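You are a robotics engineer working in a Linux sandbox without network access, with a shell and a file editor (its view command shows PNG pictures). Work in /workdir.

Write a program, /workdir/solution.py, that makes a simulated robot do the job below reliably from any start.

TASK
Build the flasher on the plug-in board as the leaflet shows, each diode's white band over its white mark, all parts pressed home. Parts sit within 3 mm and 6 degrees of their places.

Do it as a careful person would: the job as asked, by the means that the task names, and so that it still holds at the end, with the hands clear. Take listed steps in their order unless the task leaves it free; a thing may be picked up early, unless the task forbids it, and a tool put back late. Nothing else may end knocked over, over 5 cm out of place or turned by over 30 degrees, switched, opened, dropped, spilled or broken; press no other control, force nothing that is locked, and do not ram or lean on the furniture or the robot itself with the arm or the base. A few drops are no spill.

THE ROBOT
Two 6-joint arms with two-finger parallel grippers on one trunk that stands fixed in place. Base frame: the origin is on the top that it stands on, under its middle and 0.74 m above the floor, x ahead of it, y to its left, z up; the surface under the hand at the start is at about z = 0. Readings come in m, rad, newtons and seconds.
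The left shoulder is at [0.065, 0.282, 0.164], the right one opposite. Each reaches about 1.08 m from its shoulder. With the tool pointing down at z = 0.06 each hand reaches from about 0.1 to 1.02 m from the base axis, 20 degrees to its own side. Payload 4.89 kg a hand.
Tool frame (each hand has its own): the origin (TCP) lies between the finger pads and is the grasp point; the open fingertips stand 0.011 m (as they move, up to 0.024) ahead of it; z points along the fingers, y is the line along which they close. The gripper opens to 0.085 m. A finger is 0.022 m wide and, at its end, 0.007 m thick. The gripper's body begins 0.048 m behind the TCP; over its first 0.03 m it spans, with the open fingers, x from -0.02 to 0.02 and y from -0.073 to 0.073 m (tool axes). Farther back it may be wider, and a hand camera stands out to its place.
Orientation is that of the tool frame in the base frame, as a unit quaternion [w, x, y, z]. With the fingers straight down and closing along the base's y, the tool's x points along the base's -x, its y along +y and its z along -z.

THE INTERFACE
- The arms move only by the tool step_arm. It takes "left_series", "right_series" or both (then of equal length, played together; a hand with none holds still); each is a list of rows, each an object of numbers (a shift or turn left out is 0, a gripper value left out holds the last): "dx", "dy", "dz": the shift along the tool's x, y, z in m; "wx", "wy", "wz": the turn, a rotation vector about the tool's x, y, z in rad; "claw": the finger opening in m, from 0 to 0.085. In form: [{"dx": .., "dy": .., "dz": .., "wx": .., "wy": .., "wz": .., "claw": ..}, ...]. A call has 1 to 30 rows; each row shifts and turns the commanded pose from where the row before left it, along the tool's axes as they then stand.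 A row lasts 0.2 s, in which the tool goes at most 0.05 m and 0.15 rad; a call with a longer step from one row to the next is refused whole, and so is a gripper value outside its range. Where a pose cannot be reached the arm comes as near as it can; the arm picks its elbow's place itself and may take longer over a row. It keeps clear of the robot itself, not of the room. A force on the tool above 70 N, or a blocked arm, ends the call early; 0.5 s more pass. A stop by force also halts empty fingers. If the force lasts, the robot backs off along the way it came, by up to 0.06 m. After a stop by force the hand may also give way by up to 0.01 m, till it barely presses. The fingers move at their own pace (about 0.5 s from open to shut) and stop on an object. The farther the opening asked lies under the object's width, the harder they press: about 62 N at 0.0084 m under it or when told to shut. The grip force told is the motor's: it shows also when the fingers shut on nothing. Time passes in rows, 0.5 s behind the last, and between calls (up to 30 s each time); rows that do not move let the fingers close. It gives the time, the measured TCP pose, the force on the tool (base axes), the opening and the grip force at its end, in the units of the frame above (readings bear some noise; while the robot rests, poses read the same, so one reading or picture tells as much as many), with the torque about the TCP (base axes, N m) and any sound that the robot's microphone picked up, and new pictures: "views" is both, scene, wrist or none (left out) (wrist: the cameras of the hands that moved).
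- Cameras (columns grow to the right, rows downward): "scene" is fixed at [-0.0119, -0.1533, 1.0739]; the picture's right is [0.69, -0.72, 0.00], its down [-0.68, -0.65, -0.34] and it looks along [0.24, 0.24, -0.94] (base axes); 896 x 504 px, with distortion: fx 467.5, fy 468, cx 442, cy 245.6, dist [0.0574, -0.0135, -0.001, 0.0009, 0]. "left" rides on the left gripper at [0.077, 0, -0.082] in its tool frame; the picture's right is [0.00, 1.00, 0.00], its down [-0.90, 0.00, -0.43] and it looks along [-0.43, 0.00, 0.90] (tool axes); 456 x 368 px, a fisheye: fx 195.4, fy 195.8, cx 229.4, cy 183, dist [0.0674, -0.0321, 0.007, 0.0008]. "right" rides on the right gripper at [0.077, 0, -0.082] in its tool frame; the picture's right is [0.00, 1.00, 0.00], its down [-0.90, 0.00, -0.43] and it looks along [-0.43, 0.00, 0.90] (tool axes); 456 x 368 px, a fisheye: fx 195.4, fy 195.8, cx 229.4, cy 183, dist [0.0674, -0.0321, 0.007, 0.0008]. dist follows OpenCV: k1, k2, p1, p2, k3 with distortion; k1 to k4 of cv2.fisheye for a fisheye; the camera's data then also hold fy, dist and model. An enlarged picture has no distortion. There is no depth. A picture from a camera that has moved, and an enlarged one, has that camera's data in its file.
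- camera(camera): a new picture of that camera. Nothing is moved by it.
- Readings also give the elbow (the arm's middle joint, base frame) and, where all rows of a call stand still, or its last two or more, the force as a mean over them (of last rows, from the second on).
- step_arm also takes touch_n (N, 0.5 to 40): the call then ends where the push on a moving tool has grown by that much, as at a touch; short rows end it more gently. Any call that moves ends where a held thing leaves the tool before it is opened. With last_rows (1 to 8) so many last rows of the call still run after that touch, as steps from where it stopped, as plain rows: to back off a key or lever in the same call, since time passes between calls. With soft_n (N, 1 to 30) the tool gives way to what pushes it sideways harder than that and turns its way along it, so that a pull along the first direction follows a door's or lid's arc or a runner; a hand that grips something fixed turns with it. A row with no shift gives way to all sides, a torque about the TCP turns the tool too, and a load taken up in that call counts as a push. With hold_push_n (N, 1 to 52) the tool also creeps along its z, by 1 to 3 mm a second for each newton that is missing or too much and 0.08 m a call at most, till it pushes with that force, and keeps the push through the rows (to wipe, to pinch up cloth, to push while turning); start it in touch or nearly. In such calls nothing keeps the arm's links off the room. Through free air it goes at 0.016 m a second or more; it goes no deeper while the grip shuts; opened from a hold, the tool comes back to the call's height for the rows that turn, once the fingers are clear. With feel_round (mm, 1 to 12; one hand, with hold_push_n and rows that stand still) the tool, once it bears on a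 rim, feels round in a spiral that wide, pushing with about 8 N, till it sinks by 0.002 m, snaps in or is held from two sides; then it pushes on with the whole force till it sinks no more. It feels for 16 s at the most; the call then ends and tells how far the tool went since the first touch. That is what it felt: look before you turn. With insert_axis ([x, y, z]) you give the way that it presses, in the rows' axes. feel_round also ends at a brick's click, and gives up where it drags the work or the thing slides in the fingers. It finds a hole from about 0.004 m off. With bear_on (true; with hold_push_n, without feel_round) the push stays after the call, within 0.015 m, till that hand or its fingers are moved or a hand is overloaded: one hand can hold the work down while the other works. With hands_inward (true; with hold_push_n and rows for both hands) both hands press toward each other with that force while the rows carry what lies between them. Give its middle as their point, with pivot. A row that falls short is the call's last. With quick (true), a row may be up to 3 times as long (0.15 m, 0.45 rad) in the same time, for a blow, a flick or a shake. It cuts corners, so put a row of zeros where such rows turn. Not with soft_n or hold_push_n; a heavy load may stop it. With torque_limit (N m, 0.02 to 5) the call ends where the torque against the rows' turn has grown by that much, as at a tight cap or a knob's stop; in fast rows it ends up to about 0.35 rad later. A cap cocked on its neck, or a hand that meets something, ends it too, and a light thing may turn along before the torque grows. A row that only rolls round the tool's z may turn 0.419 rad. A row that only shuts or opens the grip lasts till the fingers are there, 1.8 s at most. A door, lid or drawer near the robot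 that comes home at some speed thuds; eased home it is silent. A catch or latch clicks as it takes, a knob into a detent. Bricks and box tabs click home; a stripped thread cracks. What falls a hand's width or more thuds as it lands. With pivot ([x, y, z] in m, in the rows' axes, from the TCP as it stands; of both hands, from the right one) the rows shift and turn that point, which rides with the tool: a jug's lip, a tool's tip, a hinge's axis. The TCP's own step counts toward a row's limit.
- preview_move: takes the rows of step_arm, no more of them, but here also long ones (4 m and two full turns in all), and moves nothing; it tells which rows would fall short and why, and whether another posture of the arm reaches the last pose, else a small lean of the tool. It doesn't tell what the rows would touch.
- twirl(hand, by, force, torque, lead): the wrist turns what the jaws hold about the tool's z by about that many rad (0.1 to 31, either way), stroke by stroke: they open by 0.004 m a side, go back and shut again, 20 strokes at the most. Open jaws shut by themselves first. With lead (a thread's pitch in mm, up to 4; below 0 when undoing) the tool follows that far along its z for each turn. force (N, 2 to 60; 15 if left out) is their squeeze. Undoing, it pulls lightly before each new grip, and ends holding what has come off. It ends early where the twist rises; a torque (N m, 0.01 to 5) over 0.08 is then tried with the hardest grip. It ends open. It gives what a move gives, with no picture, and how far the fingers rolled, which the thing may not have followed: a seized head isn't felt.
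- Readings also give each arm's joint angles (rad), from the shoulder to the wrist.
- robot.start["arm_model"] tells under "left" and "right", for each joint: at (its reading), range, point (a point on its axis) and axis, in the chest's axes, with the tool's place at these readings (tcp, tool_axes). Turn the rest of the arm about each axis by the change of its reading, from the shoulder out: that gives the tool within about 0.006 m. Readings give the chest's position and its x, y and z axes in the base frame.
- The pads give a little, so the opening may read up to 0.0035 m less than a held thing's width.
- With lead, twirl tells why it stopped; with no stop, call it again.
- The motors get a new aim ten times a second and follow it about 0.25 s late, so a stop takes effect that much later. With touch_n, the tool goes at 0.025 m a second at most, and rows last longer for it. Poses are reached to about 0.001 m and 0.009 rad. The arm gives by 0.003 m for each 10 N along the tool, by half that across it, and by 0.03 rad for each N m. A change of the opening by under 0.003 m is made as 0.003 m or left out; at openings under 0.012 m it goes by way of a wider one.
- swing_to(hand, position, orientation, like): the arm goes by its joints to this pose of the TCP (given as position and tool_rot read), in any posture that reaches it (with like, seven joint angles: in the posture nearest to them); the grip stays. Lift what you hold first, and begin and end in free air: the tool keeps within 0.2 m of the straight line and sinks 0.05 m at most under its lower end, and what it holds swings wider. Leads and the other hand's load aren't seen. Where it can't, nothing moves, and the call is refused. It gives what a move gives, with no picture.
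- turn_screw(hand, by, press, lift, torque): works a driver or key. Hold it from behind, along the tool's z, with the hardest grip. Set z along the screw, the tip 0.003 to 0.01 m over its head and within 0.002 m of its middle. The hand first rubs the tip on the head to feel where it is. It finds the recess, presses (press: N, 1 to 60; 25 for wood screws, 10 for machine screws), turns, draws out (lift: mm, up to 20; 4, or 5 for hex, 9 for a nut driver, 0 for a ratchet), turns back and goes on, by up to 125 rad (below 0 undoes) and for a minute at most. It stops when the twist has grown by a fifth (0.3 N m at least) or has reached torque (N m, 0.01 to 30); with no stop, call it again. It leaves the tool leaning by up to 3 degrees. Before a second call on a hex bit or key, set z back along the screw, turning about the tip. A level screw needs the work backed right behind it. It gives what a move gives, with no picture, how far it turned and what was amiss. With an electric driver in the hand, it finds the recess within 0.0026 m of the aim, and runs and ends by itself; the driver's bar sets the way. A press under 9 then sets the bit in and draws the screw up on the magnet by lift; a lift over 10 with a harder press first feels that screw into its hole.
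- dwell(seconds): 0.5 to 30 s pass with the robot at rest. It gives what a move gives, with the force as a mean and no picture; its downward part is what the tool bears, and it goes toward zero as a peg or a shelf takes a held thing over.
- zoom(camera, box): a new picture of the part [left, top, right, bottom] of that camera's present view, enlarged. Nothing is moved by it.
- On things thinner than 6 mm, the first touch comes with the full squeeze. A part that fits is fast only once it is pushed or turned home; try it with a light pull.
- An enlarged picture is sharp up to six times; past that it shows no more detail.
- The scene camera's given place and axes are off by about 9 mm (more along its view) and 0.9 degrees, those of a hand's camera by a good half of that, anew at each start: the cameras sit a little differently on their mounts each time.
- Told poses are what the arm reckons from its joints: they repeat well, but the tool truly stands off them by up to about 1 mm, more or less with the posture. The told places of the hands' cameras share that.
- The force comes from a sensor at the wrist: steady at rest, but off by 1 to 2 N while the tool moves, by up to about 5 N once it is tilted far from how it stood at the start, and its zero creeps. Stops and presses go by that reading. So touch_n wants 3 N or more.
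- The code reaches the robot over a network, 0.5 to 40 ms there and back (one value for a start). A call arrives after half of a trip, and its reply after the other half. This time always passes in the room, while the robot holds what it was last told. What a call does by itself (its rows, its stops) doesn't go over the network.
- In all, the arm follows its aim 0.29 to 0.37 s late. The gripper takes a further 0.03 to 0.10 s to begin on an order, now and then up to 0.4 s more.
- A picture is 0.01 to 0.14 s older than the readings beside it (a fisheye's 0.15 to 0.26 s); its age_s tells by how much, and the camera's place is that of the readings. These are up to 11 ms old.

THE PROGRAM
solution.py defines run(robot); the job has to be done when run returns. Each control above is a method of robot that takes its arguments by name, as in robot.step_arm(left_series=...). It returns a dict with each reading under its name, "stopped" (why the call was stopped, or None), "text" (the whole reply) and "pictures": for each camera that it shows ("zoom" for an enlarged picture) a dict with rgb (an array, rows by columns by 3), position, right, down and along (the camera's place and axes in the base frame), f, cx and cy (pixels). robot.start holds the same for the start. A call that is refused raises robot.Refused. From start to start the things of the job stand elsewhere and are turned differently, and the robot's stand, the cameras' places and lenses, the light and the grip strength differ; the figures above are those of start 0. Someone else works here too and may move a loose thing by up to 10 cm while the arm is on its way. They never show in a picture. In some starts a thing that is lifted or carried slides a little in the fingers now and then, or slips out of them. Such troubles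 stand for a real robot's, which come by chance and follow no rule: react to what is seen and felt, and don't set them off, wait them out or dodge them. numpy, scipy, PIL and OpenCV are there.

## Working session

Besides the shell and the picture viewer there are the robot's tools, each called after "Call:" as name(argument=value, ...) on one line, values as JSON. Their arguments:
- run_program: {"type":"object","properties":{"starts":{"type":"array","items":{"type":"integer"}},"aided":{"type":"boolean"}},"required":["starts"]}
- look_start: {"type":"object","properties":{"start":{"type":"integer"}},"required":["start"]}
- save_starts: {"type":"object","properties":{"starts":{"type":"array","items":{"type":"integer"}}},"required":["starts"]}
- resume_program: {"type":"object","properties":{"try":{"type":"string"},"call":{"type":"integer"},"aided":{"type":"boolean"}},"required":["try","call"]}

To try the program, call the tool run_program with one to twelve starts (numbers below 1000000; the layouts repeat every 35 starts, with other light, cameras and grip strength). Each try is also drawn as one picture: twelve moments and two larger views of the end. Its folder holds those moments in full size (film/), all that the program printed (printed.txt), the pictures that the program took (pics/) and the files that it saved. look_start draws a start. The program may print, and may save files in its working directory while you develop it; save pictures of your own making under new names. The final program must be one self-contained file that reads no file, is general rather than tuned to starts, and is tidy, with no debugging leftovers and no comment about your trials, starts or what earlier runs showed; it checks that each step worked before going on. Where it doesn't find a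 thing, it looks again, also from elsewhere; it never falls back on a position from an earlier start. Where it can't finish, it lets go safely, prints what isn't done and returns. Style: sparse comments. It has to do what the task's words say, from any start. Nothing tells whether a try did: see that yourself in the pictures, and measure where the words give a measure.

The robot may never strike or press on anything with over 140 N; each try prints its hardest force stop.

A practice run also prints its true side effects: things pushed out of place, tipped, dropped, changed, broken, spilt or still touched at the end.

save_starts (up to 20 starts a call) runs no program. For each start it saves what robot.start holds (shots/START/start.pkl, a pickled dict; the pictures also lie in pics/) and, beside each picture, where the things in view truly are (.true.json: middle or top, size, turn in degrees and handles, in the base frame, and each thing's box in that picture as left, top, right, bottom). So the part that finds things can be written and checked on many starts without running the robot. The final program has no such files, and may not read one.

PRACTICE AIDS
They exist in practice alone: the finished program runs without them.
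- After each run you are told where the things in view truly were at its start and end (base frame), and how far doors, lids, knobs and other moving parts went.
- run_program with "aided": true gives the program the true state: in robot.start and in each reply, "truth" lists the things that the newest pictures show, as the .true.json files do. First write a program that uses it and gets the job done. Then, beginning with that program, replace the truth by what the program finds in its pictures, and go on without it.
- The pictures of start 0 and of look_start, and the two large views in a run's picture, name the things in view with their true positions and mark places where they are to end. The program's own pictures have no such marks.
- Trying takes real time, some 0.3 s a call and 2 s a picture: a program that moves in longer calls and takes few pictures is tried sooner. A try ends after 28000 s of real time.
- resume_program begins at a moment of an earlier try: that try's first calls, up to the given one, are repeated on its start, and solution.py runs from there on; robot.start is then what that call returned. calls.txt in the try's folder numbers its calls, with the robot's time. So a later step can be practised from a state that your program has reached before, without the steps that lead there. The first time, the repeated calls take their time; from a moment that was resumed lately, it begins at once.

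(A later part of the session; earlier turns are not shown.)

Call:
run_program(starts=[141,142,143,144,145,146,147,148,149,150,151,152])

```text
start 141: the program ran to its end; ended at 1014 s after 713 calls; force stops 0; side effects: none; picture: runs/048_start141/film.png
truly, at the start (base frame, m): white link plug middle [0.554, 0.216, 0.009], turned 154.0 degrees; beige resistor middle [0.374, 0.103, 0.009], turned -116.0 degrees; red diode middle [0.248, 0.108, 0.009], turned -65.0 degrees; orange capacitor middle [0.185, 0.092, 0.009], turned 22.0 degrees; blue resistor middle [0.483, -0.015, 0.009], turned -95.0 degrees; white link plug middle [0.453, 0.143, 0.009], turned -4.0 degrees; black transistor middle [0.47, -0.095, 0.015], turned 94.0 degrees; orange capacitor middle [0.053, -0.23, 0.009], turned 106.0 degrees; blue resistor middle [0.146, -0.001, 0.009], turned -3.0 degrees; green diode middle [0.169, -0.199, 0.009], turned -32.0 degrees; white link plug middle [0.126, -0.064, 0.009], turned 34.0 degrees; beige resistor middle [0.413, -0.237, 0.009], turned 48.0 degrees; black transistor middle [0.045, -0.147, 0.015], turned 32.0 degrees; flasher leaflet middle [0.646, -0.138, 0.133], turned -96.0 degrees; parts holder middle [0.357, -0.318, 0.01], turned -90.0 degrees; parts holder middle [0.32, 0.213, 0.01], turned -95.0 degrees
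truly, at the end (base frame, m): white link plug middle [0.234, -0.012, 0.028], turned 90.0 degrees; beige resistor middle [0.398, -0.16, 0.028], turned -90.0 degrees; red diode middle [0.348, 0.04, 0.028], turned -90.0 degrees; orange capacitor middle [0.312, -0.122, 0.028], turned -90.0 degrees; blue resistor middle [0.398, -0.095, 0.028], turned -90.0 degrees; white link plug middle [0.284, -0.06, 0.028], turned 90.0 degrees; black transistor middle [0.268, -0.154, 0.028], turned -90.0 degrees; orange capacitor middle [0.312, 0.002, 0.028], turned 90.0 degrees; blue resistor middle [0.398, -0.025, 0.028], turned -90.0 degrees; green diode middle [0.348, -0.16, 0.028], turned -90.0 degrees; white link plug middle [0.234, -0.108, 0.028], turned 90.0 degrees; beige resistor middle [0.398, 0.04, 0.028], turned 90.0 degrees; black transistor middle [0.268, 0.046, 0.028], turned -90.0 degrees; horseshoe core middle [0.43, -0.745, 0.036], turned -86.0 degrees; thumb nut middle [0.305, -0.68, 0.007], turned -90.0 degrees
truly, parts that move: teal kit box right lid wing turns from 90 (shut) to 0 (open) degrees: 0 at the start, 0 to 0 on the way, 0 at the end; teal kit box lid turns from 90 (shut) to 0 (open) degrees: 0 at the start, 0 to 0 on the way, 0 at the end

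start 142: the program ran to its end; ended at 963 s after 601 calls; force stops 0; side effects: none; picture: runs/048_start142/film.png
truly, at the start (base frame, m): white link plug middle [0.149, 0.026, 0.009], turned 173.0 degrees; beige resistor middle [0.549, 0.28, 0.009], turned -137.0 degrees; red diode middle [0.235, 0.404, 0.009], turned 135.0 degrees; orange capacitor middle [0.436, 0.444, 0.009], turned -66.0 degrees; blue resistor middle [0.481, 0.153, 0.009], turned -69.0 degrees; white link plug middle [0.522, 0.357, 0.009], turned -103.0 degrees; black transistor middle [0.371, 0.203, 0.017], turned -59.0 degrees; orange capacitor middle [0.227, -0.133, 0.009], turned 0.0 degrees; blue resistor middle [0.476, -0.101, 0.009], turned 134.0 degrees; green diode middle [0.148, -0.065, 0.009], turned 67.0 degrees; white link plug middle [0.414, -0.315, 0.009], turned 83.0 degrees; beige resistor middle [0.064, -0.173, 0.009], turned 37.0 degrees; black transistor middle [0.198, -0.337, 0.015], turned 36.0 degrees; flasher leaflet middle [0.624, -0.022, 0.133], turned -92.0 degrees; parts holder middle [0.33, 0.29, 0.01], turned -90.0 degrees; parts holder middle [0.334, -0.212, 0.01], turned -90.0 degrees
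truly, at the end (base frame, m): white link plug middle [0.284, 0.04, 0.028], turned 90.0 degrees; beige resistor middle [0.398, 0.14, 0.028], turned -90.0 degrees; red diode middle [0.348, 0.14, 0.028], turned -90.0 degrees; orange capacitor middle [0.312, -0.022, 0.028], turned -90.0 degrees; blue resistor middle [0.398, 0.075, 0.028], turned 90.0 degrees; white link plug middle [0.234, -0.008, 0.028], turned -90.0 degrees; black transistor middle [0.268, -0.054, 0.028], turned -90.0 degrees; orange capacitor middle [0.312, 0.102, 0.028], turned 90.0 degrees; blue resistor middle [0.398, 0.005, 0.028], turned 90.0 degrees; green diode middle [0.348, -0.06, 0.028], turned -90.0 degrees; white link plug middle [0.234, 0.088, 0.028], turned -90.0 degrees; beige resistor middle [0.398, -0.06, 0.028], turned 90.0 degrees; black transistor middle [0.268, 0.146, 0.028], turned -90.0 degrees; horseshoe core middle [0.43, -0.645, 0.036], turned -86.0 degrees; red coil middle [0.332, -0.67, 0.024], turned -96.0 degrees; thumb nut middle [0.305, -0.58, 0.007], turned -90.0 degrees
truly, parts that move: teal kit box left lid wing turns from 90 (shut) to 0 (open) degrees: 0 at the start, 0 to 0 on the way, 0 at the end

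start 143: the program ran to its end; ended at 986 s after 591 calls; force stops 0; side effects: none; picture: runs/048_start143/film.png
truly, at the start (base frame, m): white link plug middle [0.426, 0.137, 0.009], turned -126.0 degrees; beige resistor middle [0.459, 0.371, 0.009], turned -41.0 degrees; red diode middle [0.496, 0.277, 0.009], turned 178.0 degrees; orange capacitor middle [0.19, 0.346, 0.009], turned 19.0 degrees; blue resistor middle [0.308, 0.37, 0.009], turned 133.0 degrees; white link plug middle [0.431, -0.148, 0.009], turned -110.0 degrees; black transistor middle [0.106, 0.081, 0.015], turned -53.0 degrees; orange capacitor middle [0.136, -0.095, 0.009], turned 169.0 degrees; blue resistor middle [0.103, -0.287, 0.009], turned -60.0 degrees; green diode middle [0.066, -0.071, 0.009], turned -163.0 degrees; white link plug middle [0.25, -0.35, 0.009], turned 29.0 degrees; beige resistor middle [0.437, -0.071, 0.009], turned -44.0 degrees; black transistor middle [0.073, -0.187, 0.015], turned 149.0 degrees; flasher leaflet middle [0.583, -0.031, 0.133], turned -88.0 degrees; parts holder middle [0.28, -0.26, 0.01], turned -90.0 degrees
truly, at the end (base frame, m): white link plug middle [0.184, 0.038, 0.028], turned -90.0 degrees; beige resistor middle [0.348, 0.09, 0.028], turned -90.0 degrees; red diode middle [0.298, 0.09, 0.028], turned -90.0 degrees; orange capacitor middle [0.262, -0.072, 0.028], turned 90.0 degrees; blue resistor middle [0.348, -0.045, 0.028], turned 90.0 degrees; white link plug middle [0.234, -0.01, 0.028], turned -90.0 degrees; black transistor middle [0.218, -0.104, 0.028], turned -90.0 degrees; orange capacitor middle [0.262, 0.052, 0.028], turned 90.0 degrees; blue resistor middle [0.348, 0.025, 0.028],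 turned 90.0 degrees; green diode middle [0.298, -0.11, 0.028], turned -90.0 degrees; white link plug middle [0.184, -0.058, 0.028], turned 90.0 degrees; beige resistor middle [0.348, -0.11, 0.028], turned -90.0 degrees; black transistor middle [0.218, 0.096, 0.028], turned -90.0 degrees; horseshoe core middle [0.38, -0.695, 0.036], turned -86.0 degrees
truly, parts that move: teal kit box left lid wing turns from 90 (shut) to 0 (open) degrees: 0 at the start, 0 to 0 on the way, 0 at the end; teal kit box lid flap turns from 90 (shut) to 0 (open) degrees: 0 at the start, 0 to 0 on the way, 0 at the end; teal kit box lid turns from 90 (shut) to 0 (open) degrees: 0 at the start, 0 to 0 on the way, 0 at the end

start 144: the program ran to its end; ended at 1386 s after 700 calls; force stops 0; side effects: none; picture: runs/048_start144/film.png
truly, at the start (base frame, m): white link plug middle [0.384, 0.714, 0.009], turned 84.0 degrees; beige resistor middle [0.144, 0.53, 0.009], turned 131.0 degrees; red diode middle [0.179, 0.344, 0.009], turned -112.0 degrees; orange capacitor middle [0.498, 0.492, 0.009], turned 134.0 degrees; blue resistor middle [0.416, 0.506, 0.009], turned -87.0 degrees; white link plug middle [0.1, 0.612, 0.009], turned -77.0 degrees; black transistor middle [0.275, 0.767, 0.015], turned 53.0 degrees; orange capacitor middle [0.494, 0.257, 0.009], turned 108.0 degrees; blue resistor middle [0.283, 0.172, 0.009], turned 119.0 degrees; green diode middle [0.236, -0.068, 0.009], turned -52.0 degrees; white link plug middle [0.101, 0.115, 0.009], turned -5.0 degrees; beige resistor middle [0.128, -0.019, 0.009], turned -113.0 degrees; black transistor middle [0.463, 0.185, 0.015], turned -171.0 degrees; parts holder middle [0.33, 0.09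, 0.01], turned -90.0 degrees; parts case middle [0.135, 1.065, 0.009], turned -94.0 degrees; parts holder middle [0.33, 0.59, 0.01], turned -90.0 degrees
truly, at the end (base frame, m): white link plug middle [0.234, 0.292, 0.028], turned 90.0 degrees; beige resistor middle [0.398, 0.44, 0.028], turned -90.0 degrees; red diode middle [0.348, 0.44, 0.028], turned -90.0 degrees; orange capacitor middle [0.312, 0.278, 0.028], turned 90.0 degrees; blue resistor middle [0.398, 0.375, 0.028], turned -90.0 degrees; white link plug middle [0.234, 0.388, 0.028], turned -90.0 degrees; black transistor middle [0.268, 0.246, 0.028], turned -90.0 degrees; orange capacitor middle [0.312, 0.402, 0.028], turned 90.0 degrees; blue resistor middle [0.398, 0.305, 0.028], turned 90.0 degrees; green diode middle [0.348, 0.24, 0.028], turned -90.0 degrees; white link plug middle [0.284, 0.34, 0.028], turned 90.0 degrees; beige resistor middle [0.398, 0.24, 0.028], turned -90.0 degrees; black transistor middle [0.268, 0.446, 0.028], turned -90.0 degrees; parts holder middle [0.33, 0.59, 0.01], turned -90.0 degrees; horseshoe core middle [0.43, -0.345, 0.036], turned -86.0 degrees
truly, parts that move: teal kit box lid flap turns from 90 (shut) to 0 (open) degrees: 0 at the start, 0 to 0 on the way, 0 at the end

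start 145: the program ran to its end; ended at 948 s after 587 calls; force stops 0; side effects: none; picture: runs/048_start145/film.png
truly, at the start (base frame, m): white link plug middle [0.365, 0.362, 0.009], turned -107.0 degrees; beige resistor middle [0.494, 0.079, 0.009], turned -80.0 degrees; red diode middle [0.127, -0.057, 0.009], turned 17.0 degrees; orange capacitor middle [0.504, 0.213, 0.009], turned 42.0 degrees; blue resistor middle [0.172, 0.295, 0.009], turned 58.0 degrees; white link plug middle [0.283, 0.377, 0.009], turned -131.0 degrees; black transistor middle [0.132, 0.126, 0.015], turned -166.0 degrees; orange capacitor middle [0.156, -0.122, 0.009], turned 105.0 degrees; blue resistor middle [0.074, -0.243, 0.009], turned 146.0 degrees; green diode middle [0.397, -0.185, 0.021], turned 111.0 degrees; white link plug middle [0.339, -0.379, 0.009], turned -41.0 degrees; beige resistor middle [0.179, -0.383, 0.009], turned -94.0 degrees; black transistor middle [0.413, -0.39, 0.015], turned -104.0 degrees; flasher leaflet middle [0.656, 0.013, 0.133], turned -87.0 degrees; parts holder middle [0.33, -0.26, 0.01], turned -90.0 degrees; parts holder middle [0.33, 0.24, 0.01], turned -90.0 degrees
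truly, at the end (base frame, m): white link plug middle [0.284, -0.01, 0.028], turned -90.0 degrees; beige resistor middle [0.398, 0.09, 0.028], turned 90.0 degrees; red diode middle [0.348, 0.09, 0.028], turned -90.0 degrees; orange capacitor middle [0.312, -0.072, 0.028], turned -90.0 degrees; blue resistor middle [0.398, 0.025, 0.028], turned -90.0 degrees; white link plug middle [0.234, -0.058, 0.028], turned 90.0 degrees; black transistor middle [0.268, 0.096, 0.028], turned -90.0 degrees; orange capacitor middle [0.312, 0.052, 0.028], turned -90.0 degrees; blue resistor middle [0.398, -0.045, 0.028], turned 90.0 degrees; green diode middle [0.348, -0.11, 0.028], turned -90.0 degrees; white link plug middle [0.234, 0.038, 0.028], turned -90.0 degrees; beige resistor middle [0.398, -0.11, 0.028], turned 90.0 degrees; black transistor middle [0.268, -0.104, 0.028], turned -90.0 degrees; horseshoe core middle [0.43, -0.695, 0.036], turned -86.0 degrees; thumb nut middle [0.305, -0.63, 0.007], turned -90.0 degrees; red coil middle [0.332, -0.72, 0.024], turned -96.0 degrees
truly, parts that move: teal kit box lid turns from 90 (shut) to 0 (open) degrees: 0 at the start, 0 to 0 on the way, 0 at the end; teal kit box right lid wing turns from 90 (shut) to 0 (open) degrees: 0 at the start, 0 to 0 on the way, 0 at the end; teal kit box back wall turns from 90 (shut) to 0 (open) degrees: -0 at the start, -0 to -0 on the way, -0 at the end

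start 146: the program ran to its end; ended at 1073 s after 659 calls; force stops 0; side effects: none; picture: runs/048_start146/film.png
truly, at the start (base frame, m): white link plug middle [0.581, 0.35, 0.009], turned 35.0 degrees; beige resistor middle [0.484, 0.374, 0.009], turned -150.0 degrees; red diode middle [0.231, 0.397, 0.009], turned -112.0 degrees; orange capacitor middle [0.362, 0.439, 0.009], turned 104.0 degrees; blue resistor middle [0.509, 0.186, 0.021], turned 163.0 degrees; white link plug middle [0.096, 0.043, 0.009], turned -165.0 degrees; black transistor middle [0.489, 0.287, 0.015], turned -10.0 degrees; orange capacitor middle [0.162, -0.102, 0.009], turned -119.0 degrees; blue resistor middle [0.492, -0.105, 0.009], turned -67.0 degrees; green diode middle [0.139, -0.308, 0.009], turned -73.0 degrees; white link plug middle [0.225, -0.351, 0.009], turned 18.0 degrees; beige resistor middle [0.104, -0.212, 0.009], turned -52.0 degrees; black transistor middle [0.486, -0.196, 0.015], turned 55.0 degrees; flasher leaflet middle [0.641, 0.076, 0.133], turned -88.0 degrees; parts holder middle [0.33, -0.21, 0.01], turned -90.0 degrees; parts holder middle [0.33, 0.29, 0.01], turned -90.0 degrees
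truly, at the end (base frame, m): white link plug middle [0.234, -0.008, 0.028], turned 90.0 degrees; beige resistor middle [0.398, 0.14, 0.028], turned 90.0 degrees; red diode middle [0.348, 0.14, 0.028], turned -90.0 degrees; orange capacitor middle [0.312, -0.022, 0.028], turned -90.0 degrees; blue resistor middle [0.398, 0.075, 0.028], turned -90.0 degrees; white link plug middle [0.284, 0.04, 0.028], turned 90.0 degrees; black transistor middle [0.268, -0.054, 0.028], turned -90.0 degrees; orange capacitor middle [0.312, 0.102, 0.028], turned -90.0 degrees; blue resistor middle [0.398, 0.005, 0.028], turned -90.0 degrees; green diode middle [0.348, -0.06, 0.028], turned -90.0 degrees; white link plug middle [0.234, 0.088, 0.028], turned -90.0 degrees; beige resistor middle [0.398, -0.06, 0.028], turned 90.0 degrees; black transistor middle [0.268, 0.146, 0.028], turned -90.0 degrees; horseshoe core middle [0.43, -0.645, 0.036], turned -86.0 degrees; red coil middle [0.332, -0.67, 0.024], turned -96.0 degrees; thumb nut middle [0.305, -0.58, 0.007], turned -90.0 degrees

start 147: the program ran to its end; ended at 933 s after 590 calls; force stops 0; side effects: none; picture: runs/048_start147/film.png
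truly, at the start (base frame, m): white link plug middle [0.117, 0.183, 0.009], turned 156.0 degrees; beige resistor middle [0.139, -0.091, 0.009], turned 161.0 degrees; red diode middle [0.502, 0.005, 0.009], turned 170.0 degrees; orange capacitor middle [0.184, 0.088, 0.009], turned -1.0 degrees; blue resistor middle [0.53, 0.156, 0.009], turned 98.0 degrees; white link plug middle [0.506, 0.088, 0.009], turned -151.0 degrees; black transistor middle [0.401, 0.324, 0.015], turned -9.0 degrees; orange capacitor middle [0.096, -0.023, 0.009], turned 179.0 degrees; blue resistor middle [0.337, -0.397, 0.009], turned -82.0 degrees; green diode middle [0.483, -0.445, 0.009], turned -77.0 degrees; white link plug middle [0.512, -0.23, 0.009], turned -102.0 degrees; beige resistor middle [0.163, -0.317, 0.009], turned -134.0 degrees; black transistor middle [0.502, -0.065, 0.015], turned -34.0 degrees; flasher leaflet middle [0.66, -0.116, 0.133], turned -89.0 degrees; parts holder middle [0.33, 0.19, 0.01], turned -90.0 degrees; parts holder middle [0.33, -0.31, 0.01], turned -90.0 degrees
truly, at the end (base frame, m): white link plug middle [0.284, -0.06, 0.028], turned 90.0 degrees; beige resistor middle [0.398, 0.04, 0.028], turned -90.0 degrees; red diode middle [0.348, 0.04, 0.028], turned -90.0 degrees; orange capacitor middle [0.312, 0.002, 0.028], turned 90.0 degrees; blue resistor middle [0.398, -0.095, 0.028], turned 90.0 degrees; white link plug middle [0.234, -0.108, 0.028], turned 90.0 degrees; black transistor middle [0.268, 0.046, 0.028], turned -90.0 degrees; orange capacitor middle [0.312, -0.122, 0.028], turned 90.0 degrees; blue resistor middle [0.398, -0.025, 0.028], turned -90.0 degrees; green diode middle [0.348, -0.16, 0.028], turned -90.0 degrees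; white link plug middle [0.234, -0.012, 0.028], turned -90.0 degrees; beige resistor middle [0.398, -0.16, 0.028], turned 90.0 degrees; black transistor middle [0.268, -0.154, 0.028], turned -90.0 degrees; horseshoe core middle [0.43, -0.745, 0.036], turned -86.0 degrees; thumb nut middle [0.305, -0.68, 0.007], turned -90.0 degrees
truly, parts that move: teal kit box lid turns from 90 (shut) to 0 (open) degrees: 0 at the start, 0 to 0 on the way, 0 at the end; teal kit box left lid wing turns from 90 (shut) to 0 (open) degrees: 0 at the start, 0 to 0 on the way, 0 at the end; teal kit box lid flap turns from 90 (shut) to 0 (open) degrees: 0 at the start, 0 to 0 on the way, 0 at the end; teal kit box right lid wing turns from 90 (shut) to 0 (open) degrees: 0 at the start, 0 to 0 on the way, 0 at the end

start 148: the program ran to its end; ended at 959 s after 598 calls; force stops 0; side effects: none; picture: runs/048_start148/film.png
truly, at the start (base frame, m): white link plug middle [0.425, 0.39, 0.009], turned -6.0 degrees; beige resistor middle [0.125, 0.062, 0.009], turned -80.0 degrees; red diode middle [0.17, 0.324, 0.009], turned 167.0 degrees; orange capacitor middle [0.468, 0.077, 0.009], turned -4.0 degrees; blue resistor middle [0.298, 0.428, 0.009], turned 122.0 degrees; white link plug middle [0.101, 0.138, 0.009], turned 60.0 degrees; black transistor middle [0.432, 0.21, 0.015], turned -93.0 degrees; orange capacitor middle [0.233, -0.297, 0.009], turned 108.0 degrees; blue resistor middle [0.067, -0.281, 0.009], turned -142.0 degrees; green diode middle [0.176, -0.102, 0.009], turned -53.0 degrees; white link plug middle [0.166, -0.205, 0.009], turned 7.0 degrees; beige resistor middle [0.396, -0.352, 0.009], turned -108.0 degrees; black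 transistor middle [0.105, -0.113, 0.015], turned 164.0 degrees; flasher leaflet middle [0.648, 0.117, 0.133], turned -90.0 degrees; parts holder middle [0.33, 0.29, 0.01], turned -90.0 degrees; parts holder middle [0.33, -0.21, 0.01], turned -90.0 degrees
truly, at the end (base frame, m): white link plug middle [0.234, 0.088, 0.028], turned 90.0 degrees; beige resistor middle [0.398, -0.06, 0.028], turned -90.0 degrees; red diode middle [0.348, 0.14, 0.028], turned -90.0 degrees; orange capacitor middle [0.312, -0.022, 0.028], turned -90.0 degrees; blue resistor middle [0.398, 0.075, 0.028], turned 90.0 degrees; white link plug middle [0.234, -0.008, 0.028], turned 90.0 degrees; black transistor middle [0.268, 0.146, 0.028], turned -90.0 degrees; orange capacitor middle [0.312, 0.102, 0.028], turned -90.0 degrees; blue resistor middle [0.398, 0.005, 0.028], turned -90.0 degrees; green diode middle [0.348, -0.06, 0.028], turned -90.0 degrees; white link plug middle [0.284, 0.04, 0.028], turned -90.0 degrees; beige resistor middle [0.398, 0.14, 0.028], turned -90.0 degrees; black transistor middle [0.268, -0.054, 0.028], turned -90.0 degrees; horseshoe core middle [0.43, -0.645, 0.036], turned -86.0 degrees; red coil middle [0.332, -0.67, 0.024], turned -96.0 degrees; thumb nut middle [0.305, -0.58, 0.007], turned -90.0 degrees
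truly, parts that move: teal kit box lid flap turns from 90 (shut) to 0 (open) degrees: 0 at the start, 0 to 0 on the way, 0 at the end; teal kit box lid turns from 90 (shut) to 0 (open) degrees: 0 at the start, 0 to 0 on the way, 0 at the end; teal kit box left lid wing turns from 90 (shut) to 0 (open) degrees: 0 at the start, 0 to 0 on the way, 0 at the end

start 149: the program ran to its end; ended at 992 s after 597 calls; force stops 0; side effects: none; picture: runs/048_start149/film.png
truly, at the start (base frame, m): white link plug middle [0.494, 0.217, 0.009], turned -125.0 degrees; beige resistor middle [0.515, 0.328, 0.009], turned -19.0 degrees; red diode middle [0.32, 0.394, 0.009], turned -68.0 degrees; orange capacitor middle [0.23, 0.209, 0.009], turned 145.0 degrees; blue resistor middle [0.479, 0.104, 0.009], turned -107.0 degrees; white link plug middle [0.224, 0.415, 0.009], turned 46.0 degrees; black transistor middle [0.35, 0.203, 0.019], turned 22.0 degrees; orange capacitor middle [0.075, -0.092, 0.009], turned -10.0 degrees; blue resistor middle [0.145, 0.097, 0.009], turned -18.0 degrees; green diode middle [0.168, -0.293, 0.009], turned -64.0 degrees; white link plug middle [0.144, -0.02, 0.009], turned 136.0 degrees; beige resistor middle [0.469, -0.104, 0.009], turned -12.0 degrees; black transistor middle [0.251, -0.362, 0.015], turned 127.0 degrees; flasher leaflet middle [0.646, 0.061, 0.133], turned -93.0 degrees; parts holder middle [0.323, 0.295, 0.01], turned -93.0 degrees; parts holder middle [0.33, -0.21, 0.01], turned -90.0 degrees
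truly, at the end (base frame, m): white link plug middle [0.234, -0.008, 0.028], turned -90.0 degrees; beige resistor middle [0.398, 0.14, 0.028], turned 90.0 degrees; red diode middle [0.348, 0.14, 0.029], turned -90.0 degrees; orange capacitor middle [0.312, 0.102, 0.028], turned -90.0 degrees; blue resistor middle [0.398, 0.075, 0.028], turned 90.0 degrees; white link plug middle [0.284, 0.04, 0.028], turned 90.0 degrees; black transistor middle [0.268, -0.054, 0.028], turned -90.0 degrees; orange capacitor middle [0.312, -0.022, 0.028], turned 90.0 degrees; blue resistor middle [0.398, 0.005, 0.028], turned 90.0 degrees; green diode middle [0.348, -0.06, 0.028], turned -90.0 degrees; white link plug middle [0.234, 0.088, 0.028], turned 90.0 degrees; beige resistor middle [0.398, -0.06, 0.028], turned -90.0 degrees; black transistor middle [0.268, 0.146, 0.028], turned -90.0 degrees; horseshoe core middle [0.43, -0.645, 0.036], turned -86.0 degrees; red coil middle [0.332, -0.67, 0.024], turned -96.0 degrees; thumb nut middle [0.305, -0.58, 0.007], turned -90.0 degrees

start 150: the program ran to its end; ended at 957 s after 602 calls; force stops 0; side effects: none; picture: runs/048_start150/film.png
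truly, at the start (base frame, m): white link plug middle [0.144, 0.106, 0.009], turned 2.0 degrees; beige resistor middle [0.54, 0.2, 0.009], turned 32.0 degrees; red diode middle [0.186, 0.168, 0.009], turned -89.0 degrees; orange capacitor middle [0.252, 0.318, 0.009], turned -38.0 degrees; blue resistor middle [0.34, 0.106, 0.013], turned -93.0 degrees; white link plug middle [0.393, 0.104, 0.009], turned 159.0 degrees; black transistor middle [0.481, 0.119, 0.015], turned -96.0 degrees; orange capacitor middle [0.066, -0.134, 0.009], turned 19.0 degrees; blue resistor middle [0.134, -0.171, 0.009], turned -54.0 degrees; green diode middle [0.147, -0.026, 0.009], turned -62.0 degrees; white link plug middle [0.47, -0.197, 0.009], turned -116.0 degrees; beige resistor middle [0.414, -0.45, 0.009], turned 91.0 degrees; black transistor middle [0.384, -0.223, 0.015], turned 136.0 degrees; flasher leaflet middle [0.643, -0.143, 0.133], turned -97.0 degrees; parts holder middle [0.33, -0.31, 0.01], turned -90.0 degrees
truly, at the end (base frame, m): white link plug middle [0.234, -0.012, 0.028], turned 90.0 degrees; beige resistor middle [0.398, -0.16, 0.028], turned -90.0 degrees; red diode middle [0.348, 0.04, 0.028], turned -90.0 degrees; orange capacitor middle [0.312, -0.122, 0.028], turned -90.0 degrees; blue resistor middle [0.398, -0.025, 0.028], turned -90.0 degrees; white link plug middle [0.284, -0.06, 0.028], turned 90.0 degrees; black transistor middle [0.268, 0.046, 0.028], turned -90.0 degrees; orange capacitor middle [0.312, 0.002, 0.028], turned -90.0 degrees; blue resistor middle [0.398, -0.095, 0.028], turned 90.0 degrees; green diode middle [0.348, -0.16, 0.028], turned -90.0 degrees; white link plug middle [0.234, -0.108, 0.028], turned 90.0 degrees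; beige resistor middle [0.398, 0.04, 0.028], turned -90.0 degrees; black transistor middle [0.268, -0.154, 0.028], turned -90.0 degrees; horseshoe core middle [0.43, -0.745, 0.036], turned -86.0 degrees; thumb nut middle [0.305, -0.68, 0.007], turned -90.0 degrees
truly, parts that move: teal kit box right lid wing turns from 90 (shut) to 0 (open) degrees: 0 at the start, 0 to 0 on the way, 0 at the end; teal kit box lid flap turns from 90 (shut) to 0 (open) degrees: 0 at the start, 0 to 0 on the way, 0 at the end

start 151: the program ran to its end; ended at 1048 s after 619 calls; force stops 0; side effects: none; picture: runs/048_start151/film.png
truly, at the start (base frame, m): white link plug middle [0.123, -0.036, 0.009], turned -24.0 degrees; beige resistor middle [0.223, 0.347, 0.009], turned 47.0 degrees; red diode middle [0.472, 0.182, 0.009], turned -27.0 degrees; orange capacitor middle [0.194, -0.008, 0.009], turned -35.0 degrees; blue resistor middle [0.142, 0.144, 0.009], turned -135.0 degrees; white link plug middle [0.487, 0.086, 0.009], turned -94.0 degrees; black transistor middle [0.446, 0.336, 0.015], turned 172.0 degrees; orange capacitor middle [0.337, -0.179, 0.01], turned 178.0 degrees; blue resistor middle [0.171, -0.138, 0.009], turned 65.0 degrees; green diode middle [0.09, 0.05, 0.009], turned 21.0 degrees; white link plug middle [0.451, -0.411, 0.009], turned 144.0 degrees; beige resistor middle [0.138, -0.217, 0.009], turned 18.0 degrees; black transistor middle [0.072, -0.151, 0.015], turned 103.0 degrees; flasher leaflet middle [0.644, -0.117, 0.133], turned -94.0 degrees; parts holder middle [0.33, 0.24, 0.01], turned -90.0 degrees; parts holder middle [0.33, -0.26, 0.01], turned -90.0 degrees
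truly, at the end (base frame, m): white link plug middle [0.234, 0.038, 0.028], turned 90.0 degrees; beige resistor middle [0.398, 0.09, 0.028], turned -90.0 degrees; red diode middle [0.348, 0.09, 0.028], turned -90.0 degrees; orange capacitor middle [0.312, 0.052, 0.028], turned -90.0 degrees; blue resistor middle [0.398, 0.025, 0.028], turned 90.0 degrees; white link plug middle [0.284, -0.01, 0.028], turned -90.0 degrees; black transistor middle [0.268, -0.104, 0.028], turned -90.0 degrees; orange capacitor middle [0.312, -0.072, 0.028], turned -90.0 degrees; blue resistor middle [0.398, -0.045, 0.028], turned -90.0 degrees; green diode middle [0.348, -0.11, 0.028], turned -90.0 degrees; white link plug middle [0.234, -0.058, 0.028], turned 90.0 degrees; beige resistor middle [0.398, -0.11, 0.028], turned 90.0 degrees; black transistor middle [0.268, 0.096, 0.028], turned -90.0 degrees; horseshoe core middle [0.43, -0.695, 0.036], turned -86.0 degrees; thumb nut middle [0.305, -0.63, 0.007], turned -90.0 degrees; red coil middle [0.332, -0.72, 0.024], turned -96.0 degrees
truly, parts that move: teal kit box left lid wing turns from 90 (shut) to 0 (open) degrees: 0 at the start, 0 to 0 on the way, 0 at the end; teal kit box lid flap turns from 90 (shut) to 0 (open) degrees: 0 at the start, 0 to 0 on the way, 0 at the end

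start 152: the program ran to its end; ended at 935 s after 586 calls; force stops 0; side effects: none; picture: runs/048_start152/film.png
truly, at the start (base frame, m): white link plug middle [0.278, 0.305, 0.009], turned -96.0 degrees; beige resistor middle [0.16, -0.196, 0.009], turned 64.0 degrees; red diode middle [0.078, 0.148, 0.009], turned 9.0 degrees; orange capacitor middle [0.357, 0.314, 0.009], turned 105.0 degrees; blue resistor middle [0.516, 0.216, 0.009], turned 157.0 degrees; white link plug middle [0.163, 0.173, 0.009], turned 127.0 degrees; black transistor middle [0.514, 0.129, 0.015], turned 119.0 degrees; orange capacitor middle [0.159, -0.122, 0.009], turned -74.0 degrees; blue resistor middle [0.348, -0.414, 0.009], turned -3.0 degrees; green diode middle [0.102, -0.045, 0.009], turned -121.0 degrees; white link plug middle [0.434, -0.426, 0.009], turned -71.0 degrees; beige resistor middle [0.063, -0.247, 0.009], turned 93.0 degrees; black transistor middle [0.381, -0.225, 0.015], turned -106.0 degrees; flasher leaflet middle [0.583, -0.184, 0.133], turned -93.0 degrees; parts holder middle [0.33, -0.31, 0.01], turned -90.0 degrees; parts holder middle [0.33, 0.19, 0.01], turned -90.0 degrees
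truly, at the end (base frame, m): white link plug middle [0.234, -0.108, 0.028], turned -90.0 degrees; beige resistor middle [0.398, -0.16, 0.028], turned 90.0 degrees; red diode middle [0.348, 0.04, 0.028], turned -90.0 degrees; orange capacitor middle [0.312, 0.002, 0.028], turned 90.0 degrees; blue resistor middle [0.398, -0.025, 0.028], turned 90.0 degrees; white link plug middle [0.284, -0.06, 0.028], turned -90.0 degrees; black transistor middle [0.268, 0.046, 0.028], turned -90.0 degrees; orange capacitor middle [0.312, -0.122, 0.028], turned -90.0 degrees; blue resistor middle [0.398, -0.095, 0.028], turned -90.0 degrees; green diode middle [0.348, -0.16, 0.029], turned -90.0 degrees; white link plug middle [0.234, -0.012, 0.028], turned -90.0 degrees; beige resistor middle [0.398, 0.04, 0.028], turned 90.0 degrees; black transistor middle [0.268, -0.154, 0.028], turned -90.0 degrees; horseshoe core middle [0.43, -0.745, 0.036], turned -86.0 degrees; thumb nut middle [0.305, -0.68, 0.007], turned -90.0 degrees
truly, parts that move: teal kit box left lid wing turns from 90 (shut) to 0 (open) degrees: 0 at the start, 0 to 0 on the way, 0 at the end; teal kit box lid turns from 90 (shut) to 0 (open) degrees: 0 at the start, 0 to 0 on the way, 0 at the end; teal kit box right lid wing turns from 90 (shut) to 0 (open) degrees: 0 at the start, 0 to 0 on the way, 0 at the end
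```

```bash
cd /workdir; cmp solution.py v/final_047.py && echo same; wc -l solution.py; ls runs | tail -20
```

```text
same
2151 solution.py
047_start133
047_start134
047_start135
047_start136
047_start137
047_start138
047_start139
047_start140
048_start141
048_start142
048_start143
048_start144
048_start145
048_start146
048_start147
048_start148
048_start149
048_start150
048_start151
048_start152
```

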